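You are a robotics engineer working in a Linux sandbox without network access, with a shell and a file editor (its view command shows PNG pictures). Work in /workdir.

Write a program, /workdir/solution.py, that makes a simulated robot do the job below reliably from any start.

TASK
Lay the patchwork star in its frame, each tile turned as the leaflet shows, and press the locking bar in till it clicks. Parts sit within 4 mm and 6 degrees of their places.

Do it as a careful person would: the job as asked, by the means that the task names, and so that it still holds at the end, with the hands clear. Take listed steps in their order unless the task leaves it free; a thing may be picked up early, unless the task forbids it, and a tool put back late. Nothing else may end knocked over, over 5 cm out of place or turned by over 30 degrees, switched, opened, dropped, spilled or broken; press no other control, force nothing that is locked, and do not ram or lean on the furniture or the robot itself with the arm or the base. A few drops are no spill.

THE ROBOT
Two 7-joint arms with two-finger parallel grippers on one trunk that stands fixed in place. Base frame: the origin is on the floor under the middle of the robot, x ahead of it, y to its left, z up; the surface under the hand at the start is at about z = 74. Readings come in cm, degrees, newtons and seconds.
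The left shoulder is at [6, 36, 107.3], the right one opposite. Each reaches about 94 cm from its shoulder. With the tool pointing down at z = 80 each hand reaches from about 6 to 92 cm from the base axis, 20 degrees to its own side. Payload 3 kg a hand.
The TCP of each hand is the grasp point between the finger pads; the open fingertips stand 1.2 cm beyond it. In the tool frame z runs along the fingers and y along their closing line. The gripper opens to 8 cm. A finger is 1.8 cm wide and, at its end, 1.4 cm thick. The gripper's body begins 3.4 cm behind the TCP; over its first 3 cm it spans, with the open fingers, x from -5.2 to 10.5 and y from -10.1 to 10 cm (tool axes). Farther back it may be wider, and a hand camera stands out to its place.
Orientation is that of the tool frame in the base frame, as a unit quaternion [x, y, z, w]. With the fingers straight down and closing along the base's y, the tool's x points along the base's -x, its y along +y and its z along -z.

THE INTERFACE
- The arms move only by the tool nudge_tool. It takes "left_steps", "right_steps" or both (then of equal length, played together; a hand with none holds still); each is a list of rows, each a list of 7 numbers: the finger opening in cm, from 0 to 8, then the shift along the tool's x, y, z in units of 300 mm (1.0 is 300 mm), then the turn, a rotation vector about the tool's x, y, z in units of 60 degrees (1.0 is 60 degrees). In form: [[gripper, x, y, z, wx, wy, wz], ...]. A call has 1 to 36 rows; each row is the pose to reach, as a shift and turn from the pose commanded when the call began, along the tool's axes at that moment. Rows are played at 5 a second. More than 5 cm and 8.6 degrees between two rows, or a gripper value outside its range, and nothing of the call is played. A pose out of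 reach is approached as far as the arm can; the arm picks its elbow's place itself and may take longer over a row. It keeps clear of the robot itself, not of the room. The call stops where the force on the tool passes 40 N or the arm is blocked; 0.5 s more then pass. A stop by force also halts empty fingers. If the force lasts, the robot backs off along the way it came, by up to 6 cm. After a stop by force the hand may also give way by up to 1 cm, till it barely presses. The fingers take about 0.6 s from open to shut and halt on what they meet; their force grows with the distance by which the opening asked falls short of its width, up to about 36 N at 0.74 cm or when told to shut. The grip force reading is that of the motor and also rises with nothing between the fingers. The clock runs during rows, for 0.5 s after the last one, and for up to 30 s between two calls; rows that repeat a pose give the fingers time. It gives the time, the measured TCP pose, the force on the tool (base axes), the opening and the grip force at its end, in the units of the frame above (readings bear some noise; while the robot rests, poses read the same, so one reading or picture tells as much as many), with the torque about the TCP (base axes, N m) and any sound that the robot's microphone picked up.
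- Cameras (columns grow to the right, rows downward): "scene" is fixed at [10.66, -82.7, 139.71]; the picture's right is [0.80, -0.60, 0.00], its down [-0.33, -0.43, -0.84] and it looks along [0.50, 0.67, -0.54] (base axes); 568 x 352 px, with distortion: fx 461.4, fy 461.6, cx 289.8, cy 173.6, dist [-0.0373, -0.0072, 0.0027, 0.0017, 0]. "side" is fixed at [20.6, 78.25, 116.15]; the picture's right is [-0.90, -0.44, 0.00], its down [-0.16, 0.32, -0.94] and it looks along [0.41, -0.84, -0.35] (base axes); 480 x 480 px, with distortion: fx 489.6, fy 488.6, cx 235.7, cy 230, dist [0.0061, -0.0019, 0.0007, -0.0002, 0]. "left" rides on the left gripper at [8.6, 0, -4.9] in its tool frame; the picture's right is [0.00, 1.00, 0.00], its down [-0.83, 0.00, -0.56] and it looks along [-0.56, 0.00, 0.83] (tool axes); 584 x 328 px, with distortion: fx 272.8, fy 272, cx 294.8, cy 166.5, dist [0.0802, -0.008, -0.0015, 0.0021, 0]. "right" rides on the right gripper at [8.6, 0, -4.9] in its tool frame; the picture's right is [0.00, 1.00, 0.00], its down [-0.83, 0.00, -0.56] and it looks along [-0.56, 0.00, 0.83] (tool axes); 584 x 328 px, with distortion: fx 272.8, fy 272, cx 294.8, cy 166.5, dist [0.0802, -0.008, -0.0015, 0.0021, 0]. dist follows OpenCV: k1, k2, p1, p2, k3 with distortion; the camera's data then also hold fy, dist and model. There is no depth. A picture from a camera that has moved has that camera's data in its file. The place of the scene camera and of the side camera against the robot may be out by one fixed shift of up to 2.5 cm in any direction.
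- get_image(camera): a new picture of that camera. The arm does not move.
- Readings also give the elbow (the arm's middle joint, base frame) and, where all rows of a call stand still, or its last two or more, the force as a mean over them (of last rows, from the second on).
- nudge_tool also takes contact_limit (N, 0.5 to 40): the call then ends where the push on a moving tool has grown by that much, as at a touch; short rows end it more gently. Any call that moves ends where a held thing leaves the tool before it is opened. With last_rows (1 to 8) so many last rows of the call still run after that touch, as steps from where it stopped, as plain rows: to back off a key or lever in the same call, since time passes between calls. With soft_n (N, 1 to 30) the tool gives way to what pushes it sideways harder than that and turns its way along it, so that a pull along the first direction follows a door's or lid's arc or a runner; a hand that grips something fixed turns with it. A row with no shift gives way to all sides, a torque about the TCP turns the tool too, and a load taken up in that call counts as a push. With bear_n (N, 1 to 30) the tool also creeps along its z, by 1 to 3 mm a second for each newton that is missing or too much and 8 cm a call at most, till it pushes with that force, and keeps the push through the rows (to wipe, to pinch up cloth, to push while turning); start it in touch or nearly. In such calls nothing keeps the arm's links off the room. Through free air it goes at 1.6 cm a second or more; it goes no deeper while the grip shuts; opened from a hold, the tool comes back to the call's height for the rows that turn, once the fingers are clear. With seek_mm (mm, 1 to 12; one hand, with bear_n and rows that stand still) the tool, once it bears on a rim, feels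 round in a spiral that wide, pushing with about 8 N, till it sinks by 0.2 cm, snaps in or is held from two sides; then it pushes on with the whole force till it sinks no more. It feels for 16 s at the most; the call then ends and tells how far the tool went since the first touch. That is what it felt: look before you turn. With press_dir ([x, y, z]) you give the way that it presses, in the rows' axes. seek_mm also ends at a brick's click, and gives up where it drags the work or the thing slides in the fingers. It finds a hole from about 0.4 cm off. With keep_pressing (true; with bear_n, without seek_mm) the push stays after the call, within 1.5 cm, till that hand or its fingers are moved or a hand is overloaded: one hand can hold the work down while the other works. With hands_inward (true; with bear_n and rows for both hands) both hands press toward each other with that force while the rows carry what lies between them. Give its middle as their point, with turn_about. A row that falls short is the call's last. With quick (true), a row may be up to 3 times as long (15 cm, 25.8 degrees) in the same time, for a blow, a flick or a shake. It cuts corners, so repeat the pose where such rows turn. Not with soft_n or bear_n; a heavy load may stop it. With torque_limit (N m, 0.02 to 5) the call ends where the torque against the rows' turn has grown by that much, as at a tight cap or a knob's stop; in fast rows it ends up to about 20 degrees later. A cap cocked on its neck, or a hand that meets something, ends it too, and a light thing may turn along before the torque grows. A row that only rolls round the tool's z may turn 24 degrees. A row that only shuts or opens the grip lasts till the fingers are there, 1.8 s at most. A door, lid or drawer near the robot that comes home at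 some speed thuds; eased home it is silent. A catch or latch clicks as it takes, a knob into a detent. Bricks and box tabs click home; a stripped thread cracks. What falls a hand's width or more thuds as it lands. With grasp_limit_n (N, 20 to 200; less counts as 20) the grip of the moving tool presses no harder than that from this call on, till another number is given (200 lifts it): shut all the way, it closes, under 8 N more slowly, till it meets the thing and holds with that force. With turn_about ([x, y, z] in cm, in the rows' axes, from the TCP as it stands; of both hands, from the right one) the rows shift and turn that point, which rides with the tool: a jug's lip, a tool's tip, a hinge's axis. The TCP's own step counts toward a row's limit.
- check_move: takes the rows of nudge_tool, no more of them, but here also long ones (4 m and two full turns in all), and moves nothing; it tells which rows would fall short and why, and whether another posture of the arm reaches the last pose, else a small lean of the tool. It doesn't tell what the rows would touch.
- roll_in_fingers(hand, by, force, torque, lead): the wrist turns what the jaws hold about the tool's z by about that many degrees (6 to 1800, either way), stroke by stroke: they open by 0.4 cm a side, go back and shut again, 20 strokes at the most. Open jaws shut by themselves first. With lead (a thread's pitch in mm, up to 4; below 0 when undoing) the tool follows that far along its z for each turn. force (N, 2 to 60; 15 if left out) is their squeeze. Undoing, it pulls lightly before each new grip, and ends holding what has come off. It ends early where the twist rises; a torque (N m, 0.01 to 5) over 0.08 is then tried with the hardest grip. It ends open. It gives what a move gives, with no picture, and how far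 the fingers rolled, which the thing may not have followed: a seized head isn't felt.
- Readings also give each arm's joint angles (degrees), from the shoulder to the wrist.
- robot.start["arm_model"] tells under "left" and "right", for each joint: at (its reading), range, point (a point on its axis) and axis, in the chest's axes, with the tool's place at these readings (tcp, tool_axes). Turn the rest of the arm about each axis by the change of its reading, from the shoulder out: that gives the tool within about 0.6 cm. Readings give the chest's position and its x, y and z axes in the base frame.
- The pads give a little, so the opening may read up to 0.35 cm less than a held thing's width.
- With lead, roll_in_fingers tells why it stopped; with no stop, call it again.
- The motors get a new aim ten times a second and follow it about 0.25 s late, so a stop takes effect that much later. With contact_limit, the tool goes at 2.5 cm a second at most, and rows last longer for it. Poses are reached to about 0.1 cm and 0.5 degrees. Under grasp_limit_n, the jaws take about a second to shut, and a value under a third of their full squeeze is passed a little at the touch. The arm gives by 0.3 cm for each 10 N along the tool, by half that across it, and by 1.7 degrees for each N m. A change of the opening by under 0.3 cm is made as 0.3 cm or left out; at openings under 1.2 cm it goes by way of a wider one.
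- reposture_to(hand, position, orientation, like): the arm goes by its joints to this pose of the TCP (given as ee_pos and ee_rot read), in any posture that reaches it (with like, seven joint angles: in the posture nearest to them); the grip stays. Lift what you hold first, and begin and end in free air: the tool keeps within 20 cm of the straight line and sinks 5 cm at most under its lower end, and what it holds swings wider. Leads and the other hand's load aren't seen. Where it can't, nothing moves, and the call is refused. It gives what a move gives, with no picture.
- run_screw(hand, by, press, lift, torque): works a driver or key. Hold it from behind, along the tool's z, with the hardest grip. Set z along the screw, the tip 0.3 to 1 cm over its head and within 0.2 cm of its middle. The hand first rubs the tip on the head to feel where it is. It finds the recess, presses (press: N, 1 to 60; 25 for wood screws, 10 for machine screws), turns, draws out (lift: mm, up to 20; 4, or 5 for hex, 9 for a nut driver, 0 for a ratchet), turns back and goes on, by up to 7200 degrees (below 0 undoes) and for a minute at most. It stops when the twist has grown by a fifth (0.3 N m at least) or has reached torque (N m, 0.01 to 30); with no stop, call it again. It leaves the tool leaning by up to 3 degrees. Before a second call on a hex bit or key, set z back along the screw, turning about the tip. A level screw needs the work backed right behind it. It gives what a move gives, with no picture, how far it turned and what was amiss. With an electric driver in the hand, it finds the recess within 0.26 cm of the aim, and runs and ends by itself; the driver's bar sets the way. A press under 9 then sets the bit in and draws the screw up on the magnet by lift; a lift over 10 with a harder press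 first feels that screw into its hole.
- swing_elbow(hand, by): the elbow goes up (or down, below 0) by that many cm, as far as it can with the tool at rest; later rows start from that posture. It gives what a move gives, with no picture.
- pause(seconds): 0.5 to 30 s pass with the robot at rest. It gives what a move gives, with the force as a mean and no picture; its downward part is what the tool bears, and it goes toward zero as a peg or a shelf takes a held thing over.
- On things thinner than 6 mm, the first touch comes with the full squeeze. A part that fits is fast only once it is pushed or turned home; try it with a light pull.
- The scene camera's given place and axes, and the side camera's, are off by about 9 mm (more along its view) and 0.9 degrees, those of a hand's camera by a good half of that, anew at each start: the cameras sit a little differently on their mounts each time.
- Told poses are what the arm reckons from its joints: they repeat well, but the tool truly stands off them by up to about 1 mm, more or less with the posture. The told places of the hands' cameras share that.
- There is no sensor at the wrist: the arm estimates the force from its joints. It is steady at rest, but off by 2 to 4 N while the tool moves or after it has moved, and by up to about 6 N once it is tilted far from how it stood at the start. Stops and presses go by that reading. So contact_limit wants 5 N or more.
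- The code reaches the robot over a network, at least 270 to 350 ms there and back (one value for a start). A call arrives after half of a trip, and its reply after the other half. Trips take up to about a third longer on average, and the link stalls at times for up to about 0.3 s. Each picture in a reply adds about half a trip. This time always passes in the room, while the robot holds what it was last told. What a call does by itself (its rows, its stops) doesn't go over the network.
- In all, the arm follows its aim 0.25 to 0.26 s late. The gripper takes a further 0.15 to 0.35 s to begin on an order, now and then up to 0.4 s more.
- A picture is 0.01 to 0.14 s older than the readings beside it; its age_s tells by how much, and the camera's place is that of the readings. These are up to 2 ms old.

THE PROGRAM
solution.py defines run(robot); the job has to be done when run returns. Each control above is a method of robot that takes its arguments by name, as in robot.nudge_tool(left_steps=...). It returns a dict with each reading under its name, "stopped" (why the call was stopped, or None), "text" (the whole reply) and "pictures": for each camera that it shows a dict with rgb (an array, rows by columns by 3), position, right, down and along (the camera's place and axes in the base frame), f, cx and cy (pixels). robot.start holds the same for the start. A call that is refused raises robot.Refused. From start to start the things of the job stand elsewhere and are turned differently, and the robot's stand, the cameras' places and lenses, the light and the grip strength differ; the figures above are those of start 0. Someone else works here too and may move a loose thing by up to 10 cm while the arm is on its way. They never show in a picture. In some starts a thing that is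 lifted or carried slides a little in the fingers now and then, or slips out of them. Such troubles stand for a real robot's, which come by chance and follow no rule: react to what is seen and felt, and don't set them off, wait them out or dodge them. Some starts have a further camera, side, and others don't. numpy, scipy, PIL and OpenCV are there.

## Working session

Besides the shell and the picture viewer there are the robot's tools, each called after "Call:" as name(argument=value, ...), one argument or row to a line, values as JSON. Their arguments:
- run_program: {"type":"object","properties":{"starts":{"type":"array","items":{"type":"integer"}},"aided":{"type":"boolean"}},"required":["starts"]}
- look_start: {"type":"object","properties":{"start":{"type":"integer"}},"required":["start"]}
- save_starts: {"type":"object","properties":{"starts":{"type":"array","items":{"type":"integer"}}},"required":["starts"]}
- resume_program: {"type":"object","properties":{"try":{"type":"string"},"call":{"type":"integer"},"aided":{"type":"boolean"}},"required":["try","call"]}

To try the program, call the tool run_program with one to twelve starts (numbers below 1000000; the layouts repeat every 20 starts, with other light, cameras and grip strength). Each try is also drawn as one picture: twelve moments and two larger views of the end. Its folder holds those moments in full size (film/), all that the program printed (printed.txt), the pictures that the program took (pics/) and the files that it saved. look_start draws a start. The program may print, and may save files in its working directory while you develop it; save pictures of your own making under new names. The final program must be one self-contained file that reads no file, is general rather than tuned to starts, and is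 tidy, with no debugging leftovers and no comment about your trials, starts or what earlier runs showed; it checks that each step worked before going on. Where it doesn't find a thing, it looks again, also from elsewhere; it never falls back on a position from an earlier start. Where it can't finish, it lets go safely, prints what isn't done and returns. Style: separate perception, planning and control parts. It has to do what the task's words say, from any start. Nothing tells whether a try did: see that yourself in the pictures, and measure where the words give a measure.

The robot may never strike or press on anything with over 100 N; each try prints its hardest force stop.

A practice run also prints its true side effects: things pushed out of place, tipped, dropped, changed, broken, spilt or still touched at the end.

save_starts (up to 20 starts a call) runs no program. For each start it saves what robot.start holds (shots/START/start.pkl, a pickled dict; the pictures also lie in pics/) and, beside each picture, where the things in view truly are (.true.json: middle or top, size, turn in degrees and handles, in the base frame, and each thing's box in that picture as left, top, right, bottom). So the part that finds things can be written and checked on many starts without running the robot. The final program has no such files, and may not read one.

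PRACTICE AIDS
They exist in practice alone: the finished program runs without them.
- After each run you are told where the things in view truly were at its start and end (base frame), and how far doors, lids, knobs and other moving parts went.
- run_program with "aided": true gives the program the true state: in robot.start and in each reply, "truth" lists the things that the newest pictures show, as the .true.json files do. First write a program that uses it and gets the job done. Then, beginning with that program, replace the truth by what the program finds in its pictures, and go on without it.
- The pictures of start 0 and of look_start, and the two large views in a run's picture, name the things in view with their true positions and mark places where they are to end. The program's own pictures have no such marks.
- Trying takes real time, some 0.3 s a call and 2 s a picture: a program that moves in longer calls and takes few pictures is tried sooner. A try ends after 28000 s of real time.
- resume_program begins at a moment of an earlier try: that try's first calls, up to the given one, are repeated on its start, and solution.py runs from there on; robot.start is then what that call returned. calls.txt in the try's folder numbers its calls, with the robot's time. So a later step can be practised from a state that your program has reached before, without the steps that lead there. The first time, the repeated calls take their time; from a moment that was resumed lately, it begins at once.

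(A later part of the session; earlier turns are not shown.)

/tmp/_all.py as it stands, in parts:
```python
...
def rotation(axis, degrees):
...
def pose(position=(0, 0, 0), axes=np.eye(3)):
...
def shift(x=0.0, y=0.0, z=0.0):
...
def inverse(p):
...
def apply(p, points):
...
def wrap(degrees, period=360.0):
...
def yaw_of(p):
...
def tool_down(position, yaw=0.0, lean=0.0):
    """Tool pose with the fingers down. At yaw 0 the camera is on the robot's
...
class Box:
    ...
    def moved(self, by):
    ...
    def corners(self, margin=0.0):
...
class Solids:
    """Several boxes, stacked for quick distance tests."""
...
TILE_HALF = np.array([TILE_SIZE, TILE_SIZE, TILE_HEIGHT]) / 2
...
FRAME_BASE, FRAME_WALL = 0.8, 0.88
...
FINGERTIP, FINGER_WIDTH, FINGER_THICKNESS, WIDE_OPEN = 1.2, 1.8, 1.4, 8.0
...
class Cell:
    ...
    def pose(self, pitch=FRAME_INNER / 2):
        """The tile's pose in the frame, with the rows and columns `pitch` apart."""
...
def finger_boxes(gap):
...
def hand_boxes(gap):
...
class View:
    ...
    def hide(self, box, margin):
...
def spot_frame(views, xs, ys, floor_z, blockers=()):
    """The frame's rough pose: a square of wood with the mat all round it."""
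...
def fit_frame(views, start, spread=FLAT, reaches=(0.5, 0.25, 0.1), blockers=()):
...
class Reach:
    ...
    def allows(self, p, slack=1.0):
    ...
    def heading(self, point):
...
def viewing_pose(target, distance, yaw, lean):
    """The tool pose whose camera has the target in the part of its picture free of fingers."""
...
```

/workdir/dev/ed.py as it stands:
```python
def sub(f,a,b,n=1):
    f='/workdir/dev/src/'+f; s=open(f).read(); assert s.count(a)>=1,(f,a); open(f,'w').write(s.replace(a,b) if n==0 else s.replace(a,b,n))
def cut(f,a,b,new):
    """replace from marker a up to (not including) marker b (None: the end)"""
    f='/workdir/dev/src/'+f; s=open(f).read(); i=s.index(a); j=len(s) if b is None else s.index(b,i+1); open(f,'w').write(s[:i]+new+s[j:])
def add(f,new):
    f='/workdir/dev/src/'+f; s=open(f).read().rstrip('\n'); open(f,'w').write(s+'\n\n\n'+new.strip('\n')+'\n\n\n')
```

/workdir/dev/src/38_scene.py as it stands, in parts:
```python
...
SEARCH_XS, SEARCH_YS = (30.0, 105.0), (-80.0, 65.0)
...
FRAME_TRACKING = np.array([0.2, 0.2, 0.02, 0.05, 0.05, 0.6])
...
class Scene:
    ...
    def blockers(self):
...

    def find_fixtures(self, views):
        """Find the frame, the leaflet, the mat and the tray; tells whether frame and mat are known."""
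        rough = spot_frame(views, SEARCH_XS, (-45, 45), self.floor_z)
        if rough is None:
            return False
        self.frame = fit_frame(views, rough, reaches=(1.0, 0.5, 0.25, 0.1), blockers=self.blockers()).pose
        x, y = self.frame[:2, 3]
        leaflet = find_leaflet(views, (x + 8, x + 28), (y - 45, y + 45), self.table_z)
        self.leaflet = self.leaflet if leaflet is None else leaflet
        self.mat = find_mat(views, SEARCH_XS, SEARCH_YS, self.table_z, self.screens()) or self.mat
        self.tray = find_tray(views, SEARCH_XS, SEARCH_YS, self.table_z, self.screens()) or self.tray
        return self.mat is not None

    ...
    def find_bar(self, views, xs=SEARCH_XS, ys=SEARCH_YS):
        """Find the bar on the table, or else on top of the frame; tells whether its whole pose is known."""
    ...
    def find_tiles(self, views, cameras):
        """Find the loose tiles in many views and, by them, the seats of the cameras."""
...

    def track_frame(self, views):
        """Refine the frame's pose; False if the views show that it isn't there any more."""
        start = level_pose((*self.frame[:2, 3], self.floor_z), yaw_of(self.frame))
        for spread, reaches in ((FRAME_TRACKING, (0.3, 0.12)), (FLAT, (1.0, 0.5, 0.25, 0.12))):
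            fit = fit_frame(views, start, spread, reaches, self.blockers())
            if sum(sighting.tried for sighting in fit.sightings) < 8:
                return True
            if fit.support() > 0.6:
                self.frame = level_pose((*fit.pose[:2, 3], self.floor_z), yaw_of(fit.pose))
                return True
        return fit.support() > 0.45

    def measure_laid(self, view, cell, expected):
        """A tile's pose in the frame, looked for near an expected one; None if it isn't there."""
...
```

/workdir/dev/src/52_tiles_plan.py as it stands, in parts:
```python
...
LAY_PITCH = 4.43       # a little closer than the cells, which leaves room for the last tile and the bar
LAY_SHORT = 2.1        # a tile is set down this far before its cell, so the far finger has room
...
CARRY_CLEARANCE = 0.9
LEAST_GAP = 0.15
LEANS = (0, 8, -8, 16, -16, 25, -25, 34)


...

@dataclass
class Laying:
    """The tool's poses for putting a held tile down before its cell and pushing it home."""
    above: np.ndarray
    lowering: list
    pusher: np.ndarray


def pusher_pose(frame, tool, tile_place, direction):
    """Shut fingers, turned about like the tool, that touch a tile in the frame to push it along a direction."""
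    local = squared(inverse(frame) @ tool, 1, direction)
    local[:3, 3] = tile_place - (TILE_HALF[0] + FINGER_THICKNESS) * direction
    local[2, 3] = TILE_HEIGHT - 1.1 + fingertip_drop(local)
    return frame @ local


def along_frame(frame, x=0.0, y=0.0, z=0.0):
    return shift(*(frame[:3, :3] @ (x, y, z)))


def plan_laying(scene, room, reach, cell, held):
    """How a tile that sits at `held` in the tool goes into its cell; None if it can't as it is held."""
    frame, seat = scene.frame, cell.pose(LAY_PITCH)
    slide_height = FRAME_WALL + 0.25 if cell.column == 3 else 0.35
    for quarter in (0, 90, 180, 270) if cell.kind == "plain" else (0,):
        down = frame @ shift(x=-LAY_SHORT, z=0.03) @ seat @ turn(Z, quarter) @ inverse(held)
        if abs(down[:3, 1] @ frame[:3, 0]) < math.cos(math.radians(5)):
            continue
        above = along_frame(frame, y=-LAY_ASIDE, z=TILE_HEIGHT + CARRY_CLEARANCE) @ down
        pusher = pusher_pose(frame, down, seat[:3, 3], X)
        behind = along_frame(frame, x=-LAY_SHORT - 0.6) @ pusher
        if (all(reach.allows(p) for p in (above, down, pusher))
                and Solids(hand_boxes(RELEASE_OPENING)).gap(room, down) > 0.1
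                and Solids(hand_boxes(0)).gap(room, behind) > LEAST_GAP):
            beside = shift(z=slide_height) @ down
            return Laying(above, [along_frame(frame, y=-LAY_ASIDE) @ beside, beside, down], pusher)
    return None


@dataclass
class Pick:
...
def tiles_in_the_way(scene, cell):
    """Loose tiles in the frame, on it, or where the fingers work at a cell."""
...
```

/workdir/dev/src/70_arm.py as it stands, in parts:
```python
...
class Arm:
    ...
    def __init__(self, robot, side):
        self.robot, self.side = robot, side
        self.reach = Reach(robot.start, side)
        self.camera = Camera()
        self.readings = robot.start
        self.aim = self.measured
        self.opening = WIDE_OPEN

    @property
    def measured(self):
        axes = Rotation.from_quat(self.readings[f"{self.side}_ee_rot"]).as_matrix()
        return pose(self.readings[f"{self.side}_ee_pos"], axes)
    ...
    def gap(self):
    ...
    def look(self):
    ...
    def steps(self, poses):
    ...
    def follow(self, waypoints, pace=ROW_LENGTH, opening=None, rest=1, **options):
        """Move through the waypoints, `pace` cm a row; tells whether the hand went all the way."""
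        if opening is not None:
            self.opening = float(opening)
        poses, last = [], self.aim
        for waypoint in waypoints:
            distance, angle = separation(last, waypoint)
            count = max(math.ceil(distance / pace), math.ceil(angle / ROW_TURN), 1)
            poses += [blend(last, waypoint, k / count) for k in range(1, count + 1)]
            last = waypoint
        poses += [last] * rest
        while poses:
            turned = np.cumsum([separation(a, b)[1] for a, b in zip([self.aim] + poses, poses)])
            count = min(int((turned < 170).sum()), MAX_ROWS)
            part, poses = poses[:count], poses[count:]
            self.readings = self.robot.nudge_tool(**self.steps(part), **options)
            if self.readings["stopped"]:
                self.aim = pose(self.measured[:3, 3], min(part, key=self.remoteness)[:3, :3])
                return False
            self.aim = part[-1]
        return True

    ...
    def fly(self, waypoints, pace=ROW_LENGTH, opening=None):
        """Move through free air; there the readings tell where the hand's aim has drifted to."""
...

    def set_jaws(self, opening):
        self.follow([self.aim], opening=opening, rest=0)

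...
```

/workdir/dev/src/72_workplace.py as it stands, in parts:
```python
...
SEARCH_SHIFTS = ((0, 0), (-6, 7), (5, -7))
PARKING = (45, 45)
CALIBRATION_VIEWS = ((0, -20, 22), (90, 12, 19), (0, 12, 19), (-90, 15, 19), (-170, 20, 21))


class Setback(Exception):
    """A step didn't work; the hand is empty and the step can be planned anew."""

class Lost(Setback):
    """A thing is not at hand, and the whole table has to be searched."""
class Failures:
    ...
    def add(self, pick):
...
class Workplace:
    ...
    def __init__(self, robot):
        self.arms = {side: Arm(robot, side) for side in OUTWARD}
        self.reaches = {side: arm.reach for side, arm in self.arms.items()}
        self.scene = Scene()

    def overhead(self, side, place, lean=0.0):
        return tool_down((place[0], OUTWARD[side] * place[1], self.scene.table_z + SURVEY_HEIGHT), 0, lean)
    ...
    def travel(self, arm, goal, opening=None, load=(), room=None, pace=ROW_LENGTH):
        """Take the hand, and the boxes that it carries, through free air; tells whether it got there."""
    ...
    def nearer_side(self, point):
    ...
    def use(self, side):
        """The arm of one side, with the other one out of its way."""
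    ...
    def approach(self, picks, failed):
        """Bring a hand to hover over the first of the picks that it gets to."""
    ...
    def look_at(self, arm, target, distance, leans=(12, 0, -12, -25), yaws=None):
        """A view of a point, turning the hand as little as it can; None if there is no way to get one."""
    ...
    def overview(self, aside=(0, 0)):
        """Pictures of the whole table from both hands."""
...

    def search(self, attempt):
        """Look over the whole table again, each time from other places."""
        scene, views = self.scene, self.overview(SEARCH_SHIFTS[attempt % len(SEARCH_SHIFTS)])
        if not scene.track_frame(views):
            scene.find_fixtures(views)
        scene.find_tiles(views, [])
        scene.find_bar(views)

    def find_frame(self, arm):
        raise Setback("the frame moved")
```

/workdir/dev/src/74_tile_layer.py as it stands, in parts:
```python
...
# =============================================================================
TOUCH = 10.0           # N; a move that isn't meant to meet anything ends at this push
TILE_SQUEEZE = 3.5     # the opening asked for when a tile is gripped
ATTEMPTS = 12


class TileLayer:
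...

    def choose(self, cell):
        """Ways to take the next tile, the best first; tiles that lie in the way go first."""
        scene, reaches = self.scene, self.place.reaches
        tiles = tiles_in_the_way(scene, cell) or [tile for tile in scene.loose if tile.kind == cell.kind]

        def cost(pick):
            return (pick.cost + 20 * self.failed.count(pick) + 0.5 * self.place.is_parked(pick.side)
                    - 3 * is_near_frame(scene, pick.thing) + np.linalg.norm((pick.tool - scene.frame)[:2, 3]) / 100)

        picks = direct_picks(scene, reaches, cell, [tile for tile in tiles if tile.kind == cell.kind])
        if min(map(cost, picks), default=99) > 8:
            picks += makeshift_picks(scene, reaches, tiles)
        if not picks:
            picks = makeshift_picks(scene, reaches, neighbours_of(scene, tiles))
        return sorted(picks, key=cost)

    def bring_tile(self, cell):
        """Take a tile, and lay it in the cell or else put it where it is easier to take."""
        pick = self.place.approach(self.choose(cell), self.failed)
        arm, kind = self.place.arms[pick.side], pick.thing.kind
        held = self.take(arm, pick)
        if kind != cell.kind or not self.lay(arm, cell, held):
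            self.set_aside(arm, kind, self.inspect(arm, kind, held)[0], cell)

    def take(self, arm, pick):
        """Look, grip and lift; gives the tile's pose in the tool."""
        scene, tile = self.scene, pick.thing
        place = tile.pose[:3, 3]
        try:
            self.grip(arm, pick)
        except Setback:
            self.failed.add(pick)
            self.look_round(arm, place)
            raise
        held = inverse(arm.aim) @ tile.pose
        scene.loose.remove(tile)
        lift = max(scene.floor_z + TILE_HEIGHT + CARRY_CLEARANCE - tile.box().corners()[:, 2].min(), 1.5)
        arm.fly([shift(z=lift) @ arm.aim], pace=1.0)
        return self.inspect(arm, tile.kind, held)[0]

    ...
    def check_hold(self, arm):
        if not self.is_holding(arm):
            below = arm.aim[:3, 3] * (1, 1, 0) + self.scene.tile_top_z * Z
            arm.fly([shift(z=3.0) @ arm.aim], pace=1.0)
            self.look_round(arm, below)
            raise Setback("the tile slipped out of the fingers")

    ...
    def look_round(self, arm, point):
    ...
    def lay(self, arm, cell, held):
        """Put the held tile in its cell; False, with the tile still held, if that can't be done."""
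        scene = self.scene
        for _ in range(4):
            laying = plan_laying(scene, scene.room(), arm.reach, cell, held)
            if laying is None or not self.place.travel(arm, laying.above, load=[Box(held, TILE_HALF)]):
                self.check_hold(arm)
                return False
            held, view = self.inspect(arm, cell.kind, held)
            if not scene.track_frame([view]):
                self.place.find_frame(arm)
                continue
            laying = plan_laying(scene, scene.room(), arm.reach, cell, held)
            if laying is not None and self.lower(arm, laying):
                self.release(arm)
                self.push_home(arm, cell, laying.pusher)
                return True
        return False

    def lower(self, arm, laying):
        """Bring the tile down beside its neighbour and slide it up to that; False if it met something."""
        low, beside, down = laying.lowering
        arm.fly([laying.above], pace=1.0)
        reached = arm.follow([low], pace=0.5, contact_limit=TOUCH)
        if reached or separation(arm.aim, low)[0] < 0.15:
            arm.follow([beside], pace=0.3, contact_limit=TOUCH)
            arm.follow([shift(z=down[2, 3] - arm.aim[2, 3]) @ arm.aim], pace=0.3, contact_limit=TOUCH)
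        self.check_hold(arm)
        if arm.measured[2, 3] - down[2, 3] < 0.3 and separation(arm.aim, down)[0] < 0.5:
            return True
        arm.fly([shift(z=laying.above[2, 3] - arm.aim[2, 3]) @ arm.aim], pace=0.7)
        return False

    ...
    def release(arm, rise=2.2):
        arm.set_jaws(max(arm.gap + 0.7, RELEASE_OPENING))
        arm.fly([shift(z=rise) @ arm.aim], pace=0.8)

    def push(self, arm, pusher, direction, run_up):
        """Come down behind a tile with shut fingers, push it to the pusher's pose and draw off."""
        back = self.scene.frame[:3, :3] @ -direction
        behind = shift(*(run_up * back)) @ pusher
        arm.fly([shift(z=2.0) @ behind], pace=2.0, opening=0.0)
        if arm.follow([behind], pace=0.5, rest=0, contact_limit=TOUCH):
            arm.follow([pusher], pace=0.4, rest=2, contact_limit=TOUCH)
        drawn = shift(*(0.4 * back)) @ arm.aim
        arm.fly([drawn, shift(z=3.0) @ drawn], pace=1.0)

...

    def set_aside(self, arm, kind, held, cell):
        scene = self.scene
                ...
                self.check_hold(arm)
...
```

View /workdir/view/sheet.png

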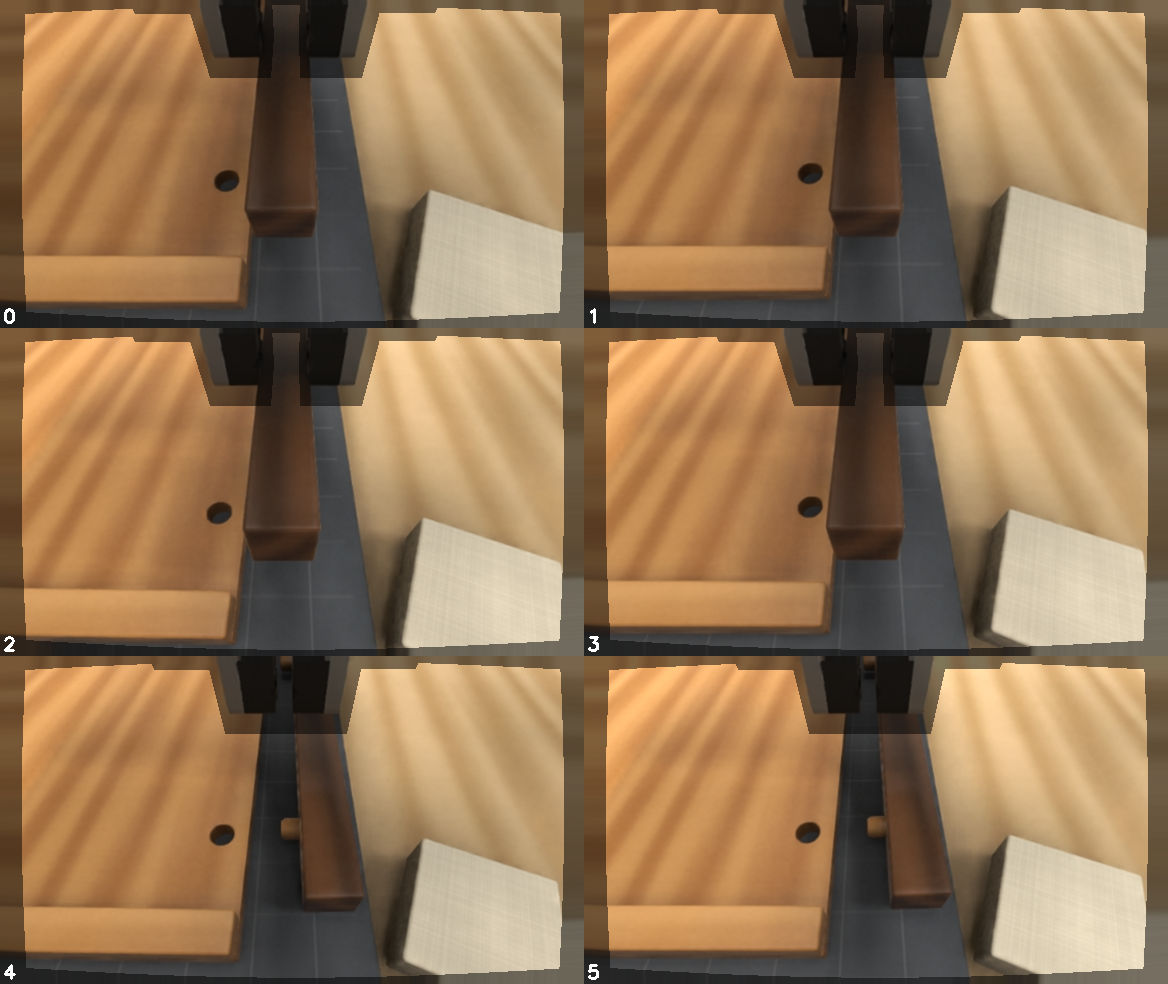

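```bash
cd /workdir
cd dev; cat > e1.py <<'E'
from ed import *
# ---- arm: sounds, feeling
sub('70_arm.py',"""        self.opening = WIDE_OPEN

    @property
    def measured""","""        self.opening = WIDE_OPEN
        self.sounds = []

    @property
    def measured""")
sub('70_arm.py',"""            self.readings = self.robot.nudge_tool(**self.steps(part), **options)
""","""            self.readings = self.robot.nudge_tool(**self.steps(part), **options)
            self.sounds.append(str(self.readings.get("heard", "")))
""")
sub('70_arm.py',"""    def set_jaws(self""","""    def bear(self, force, way=np.zeros(3), **options):
        \"\"\"Bear down with a force, standing still or moving along a way; tells why the call ended.\"\"\"
        down = self.aim[:3, :3].T @ -Z
        self.follow([shift(*way) @ self.aim], pace=0.3, rest=3, bear_n=force, press_dir=down.tolist(), **options)
        self.aim = pose(self.measured[:3, 3], self.aim[:3, :3])
        return self.readings["stopped"] or ""

    def rise(self, by, pace=1.0):
        self.fly([shift(z=by) @ self.aim], pace)

    def set_jaws(self""")

# ---- scene
cut('38_scene.py','    def find_fixtures','        x, y = self.frame[:2, 3]','''    def find_frame(self, views):
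        rough = spot_frame(views, SEARCH_XS, (-45, 45), self.floor_z)
        if rough is not None:
            self.frame = rough
            self.frame = fit_frame(views, rough, reaches=(1.0, 0.5, 0.25, 0.1), blockers=self.blockers()).pose
        return rough is not None

    def find_fixtures(self, views):
        """Find the frame, the leaflet, the mat and the tray; tells whether frame and mat are known."""
        if not self.find_frame(views):
            return False
''')
sub('38_scene.py','def track_frame(self, views):','def track_frame(self, views, usual=FRAME_TRACKING):')
sub('38_scene.py','((FRAME_TRACKING, (0.3, 0.12))','((usual, (0.3, 0.12))')

# ---- workplace
cut('72_workplace.py','    def search(self, attempt)',None,'''    def search(self, attempt):
        """Look over the whole table again, each time from other places."""
        scene, views = self.scene, self.overview(SEARCH_SHIFTS[attempt % len(SEARCH_SHIFTS)])
        if not scene.track_frame(views):
            scene.find_frame(views)
        scene.find_tiles(views, [])
        scene.find_bar(views)

    def find_frame(self, arm, load):
        """Look for the frame from high up, while the hand keeps what it carries."""
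        middle, views = self.scene.frame[:3, 3], []
        for aside in (8.0, -8.0):
            goal = viewing_pose(middle + aside * Y, 38.0, 0, 5)
            if self.travel(arm, goal, load=load, pace=CARRYING_PACE):
                views.append(arm.look())
                for box in load:
                    views[-1].hide(box.moved(views[-1].tool), 0.5)
        self.scene.find_frame(views)

    def drag(self, things):
        """Draw one of some things that can't be gripped into the open, with shut fingers on its top."""
        self.drags += 1
        for drag in itertools.islice(plan_drags(self.scene, self.reaches, things, self.drags), 6):
            arm = self.use(drag.side)
            if self.travel(arm, shift(z=2.5) @ drag.tool, 0.0):
                arm.follow([drag.tool], pace=0.4, contact_limit=TOUCH)
                arm.bear(DRAG_FORCE)
                arm.bear(DRAG_FORCE, drag.way)
                arm.rise(3.0)
                drag.thing.pose = shift(*drag.way) @ drag.thing.pose
                return drag.thing
        raise Lost("no way was found to get hold of it")


''')
sub('72_workplace.py',"""        self.scene = Scene()
""","""        self.scene = Scene()
        self.drags = 0
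""")
sub('72_workplace.py',"PARKING = (45, 45)\n","PARKING = (45, 45)\nTOUCH = 10.0           # N; a move that isn't meant to meet anything ends at this push\nDRAG_FORCE = 5.0\nCARRYING_PACE = 2.5\nATTEMPTS = 12\n")
sub('72_workplace.py',"""        if not picks:
            raise Lost("no grip was found")
""","")

# ---- planning: drags
add('52_tiles_plan.py','''
@dataclass
class Drag:
    """Shut fingers on a thing's top, and the way along which they draw it."""
    side: str
    thing: object
    tool: np.ndarray
    way: np.ndarray


def open_ways(room, thing, preferred):
    """Level ways along which a thing can slide, those that end in the open first."""
    lifted = shift(z=0.3) @ thing.pose
    body = Solids([Box(lifted, thing.half - 0.15)])
    level = abs(thing.pose[2, :3]) < 0.7
    elbow_room = Solids([Box(lifted, thing.half - 0.15 + 2.2 * level)])
    ways = [DRAG_LENGTH * rotation(Z, preferred + turned) @ X for turned in (0, 45, -45, 90, -90, 135, -135, 180)]
    free = [way for way in ways if all(body.gap(room, shift(*(k * way))) > 0 for k in (0.3, 0.6, 1.0))]
    return sorted(free, key=lambda way: elbow_room.gap(room, shift(*way)) < 0) or ways[:1]


def plan_drags(scene, reaches, things, attempt):
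    """Ways to draw one of the things towards the robot, or wherever there is room."""
    hand = Solids(hand_boxes(0.0))
    for thing in sorted(things, key=lambda thing: thing.pose[0, 3]):
        room = scene.room(without=thing)
        top = thing.pose[:3, 3] + Z * (thing.half / np.maximum(abs(thing.pose[2, :3]), 1e-6)).min()
        away = 0 if top[0] < 42 else 180
        ways = open_ways(room, thing, away + yaw_of(scene.frame))
        way = ways[attempt // 3 % len(ways)]
        sides = sorted(reaches, key=lambda side: np.linalg.norm(top - reaches[side].shoulder))
        for lean, side, yaw in itertools.product((0, -15, -30, -45), sides, (90, -90, 0)):
            outward = rotation(Z, reaches[side].heading(top))
            tool = pose(top, rotation(outward @ Y, lean) @ tool_down(top, yaw_of(thing.pose) % 90 + yaw)[:3, :3])
            tips = np.concatenate([box.moved(tool).corners() for box in finger_boxes(0.0)])
            lowest = tips[tips[:, 2] < tips[:, 2].min() + 0.1].mean(0)
            tool = shift(*(top - lowest)) @ tool
            stops = (tool, shift(*way) @ tool)
            if all(reaches[side].allows(p) and hand.gap(room, shift(z=0.5) @ p) > 0 for p in stops):
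                yield Drag(side, thing, tool, way)
''')
sub('52_tiles_plan.py',"LEAST_GAP = 0.15\n","LEAST_GAP = 0.15\nDRAG_LENGTH = 5.0\n")
sub('52_tiles_plan.py','def plan_laying(scene, room, reach, cell, held):\n    """How a tile that sits at `held` in the tool goes into its cell; None if it can\'t as it is held."""',
 'def plan_laying(scene, room, reach, cell, held, tighter=0.0):\n    """How a tile that sits at `held` in the tool goes into its cell; None if it can\'t as it is held.\n\n    The last tile of a row shoves the others together, so as to clear the wall, the more the tighter.\n    """')
sub('52_tiles_plan.py',"""    slide_height = FRAME_WALL + 0.25 if cell.column == 3 else 0.35
""","""    slide_height, shove = (FRAME_WALL + 0.25, 0.08 + tighter) if cell.column == 3 else (0.35, 0.0)
""")
sub('52_tiles_plan.py',"shift(x=-LAY_SHORT, z=0.03)","shift(-LAY_SHORT, shove, 0.03)")

# ---- tile layer
sub('74_tile_layer.py',"TOUCH = 10.0           # N; a move that isn't meant to meet anything ends at this push\n","")
sub('74_tile_layer.py',"ATTEMPTS = 12\n","")
sub('74_tile_layer.py','''    def choose(self, cell):
        """Ways to take the next tile, the best first; tiles that lie in the way go first."""
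        scene, reaches = self.scene, self.place.reaches
        tiles = tiles_in_the_way(scene, cell) or [tile for tile in scene.loose if tile.kind == cell.kind]
''','''    def choose(self, cell, tiles):
        """Ways to take one of the tiles, the best first."""
        scene, reaches = self.scene, self.place.reaches
''')
sub('74_tile_layer.py','''        pick = self.place.approach(self.choose(cell), self.failed)
''','''        scene = self.scene
        tiles = tiles_in_the_way(scene, cell) or [tile for tile in scene.loose if tile.kind == cell.kind]
        picks = self.choose(cell, tiles)
        if not picks:
            place = self.place.drag(tiles).pose[:3, 3]
            self.look_round(self.place.use(self.place.nearer_side(place)), place)
            return
        pick = self.place.approach(picks, self.failed)
''')
sub('74_tile_layer.py','''        for _ in range(4):
            laying = plan_laying(scene, scene.room(), arm.reach, cell, held)''','''        for attempt in range(4):
            laying = plan_laying(scene, scene.room(), arm.reach, cell, held)''')
sub('74_tile_layer.py','''                self.place.find_frame(arm)
                continue
            laying = plan_laying(scene, scene.room(), arm.reach, cell, held)
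''','''                self.place.find_frame(arm, [Box(held, TILE_HALF)])
                continue
            laying = plan_laying(scene, scene.room(), arm.reach, cell, held, 0.12 * attempt)
''')
sub('74_tile_layer.py',"arm.fly([shift(z=lift) @ arm.aim], pace=1.0)","arm.rise(lift)")
sub('74_tile_layer.py',"arm.fly([shift(z=3.0) @ arm.aim], pace=1.0)","arm.rise(3.0)")
sub('74_tile_layer.py',"arm.fly([shift(z=laying.above[2, 3] - arm.aim[2, 3]) @ arm.aim], pace=0.7)","arm.rise(laying.above[2, 3] - arm.aim[2, 3], pace=0.7)")
sub('74_tile_layer.py',"arm.fly([shift(z=rise) @ arm.aim], pace=0.8)","arm.rise(rise, pace=0.8)")
cut('74_tile_layer.py','    def push(self','    def set_aside','''    def push(self, arm, pusher, run_up):
        """Come down before a tile with shut fingers, push it to the pusher's pose and draw off."""
        frame = self.scene.frame
        before = along_frame(frame, x=-run_up) @ pusher
        arm.fly([shift(z=2.0) @ before], pace=2.0, opening=0.0)
        if arm.follow([before], pace=0.5, rest=0, contact_limit=TOUCH):
            arm.follow([pusher], pace=0.4, rest=2, contact_limit=TOUCH)
        drawn = along_frame(frame, x=-0.4) @ arm.aim
        arm.fly([drawn, shift(z=3.0) @ drawn], pace=1.0)

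    def push_home(self, arm, cell, pusher):
        """Push the tile into its cell, and look whether it lies there."""
        scene, seat = self.scene, cell.pose(LAY_PITCH)
        in_frame, run_up = inverse(scene.frame) @ pusher, LAY_SHORT + 0.6
        for further in (0.0, 0.1, 0.25):
            self.push(arm, scene.frame @ shift(x=further) @ in_frame, run_up)
            view = self.place.look_at(arm, apply(scene.frame, seat[:3, 3]), 17.0)
            found = view and scene.track_frame([view]) and scene.measure_laid(view, cell, seat)
            if not isinstance(found, np.ndarray):
                break
            if is_home(cell, found):
                scene.laid[cell] = found
                return
            self.place.travel(arm, scene.frame @ shift(x=-run_up, z=3.0) @ in_frame, 0.0)
        self.look_round(arm, scene.frame[:3, 3])
        raise Setback("the tile was not seen in its cell")

''')
add('52_tiles_plan.py','''
def is_home(cell, p):
    """Whether a tile, at this pose in the frame, is far enough into its cell."""
    x, y, _ = (p - cell.pose())[:3, 3]
    return -0.25 < x < 0.5 and abs(y) < 0.6 and abs(wrap(yaw_of(p) - cell.yaw, 90)) < 4.0
''')
E
python3 e1.py; grep -n "def is_home" -B3 -A6 src/52*; tail -30 t17.py
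```

```text
247-                yield Drag(side, thing, tool, way)
248-
249-
250:def is_home(cell, p):
251-    """Whether a tile, at this pose in the frame, is far enough into its cell."""
252-    x, y, _ = (p - cell.pose())[:3, 3]
253-    return -0.25 < x < 0.5 and abs(y) < 0.6 and abs(wrap(yaw_of(p) - cell.yaw, 90)) < 4.0
254-
255-
from lib import *
def mkscene(s,tiles=False):
    SC,V=scene_views(s); sc=Scene(); sc.table_z=SC['tz']; sc.frame=SC['frame']; sc.leaflet=SC['leaflet']
    for k in('mat','tray'): setattr(sc,k,SC[k] if SC[k] is None or hasattr(SC[k],'pose') else Box(*SC[k]))
    sc.loose=[Tile(*t) for t in SC['tiles']]
    f=f'/tmp/bar{s}.pkl'
    if not os.path.exists(f):
        sc.find_bar(V[:4]+V[9:13]); sc.find_rests(V[:4]+V[9:13]); pickle.dump((sc.bar.pose,[(r.pose,r.half) for r in sc.rests]),open(f,'wb'))
    b,R=pickle.load(open(f,'rb')); sc.bar=Bar(b); sc.rests=[Box(*r) for r in R]
    if not tiles: sc.loose=[]; sc.laid={c:c.pose() for c in CELLS}
    st=pickle.load(open(f'/workdir/shots/{s}/start.pkl','rb'))
    return sc,{k:Reach(st,k) for k in OUTWARD}
if __name__=='__main__':
  for s in range(20):
    sc,R=mkscene(s); t0=time.time()
    P=sorted(upright_picks(sc,R) or passing_picks(sc,R),key=lambda p:p.cost); t1=time.time()
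    if not P: print(s,'NONE',sc.bar.pose[:3,3]); continue
    p=P[0]; o=f'{s} n{len(P)} z{sc.bar.pose[:3,2]} {p.side} cost {p.cost:.1f} grip {p.grip[:3,3]} z {p.grip[:3,2]}'
    if p.cost>5:
        g,gap=grip_beside(squared(p.grip,1,np.eye(3)[np.argmax(abs(p.grip[:3,1]))])); sc.bar=None
        H=plan_handovers(sc,R,p.side,'left',inverse(p.grip),g)
        o+=f' | {g[0,3]} gap {gap:.1f} H{len(H)}'
        if H: o+=f' at {H[0][:3,3]} gz {(H[0]@p.grip)[:3,2]} tz {(H[0]@g)[:3,2]}'
    print(o,'%.1f %.1f'%(t1-t0,time.time()-t1))
```

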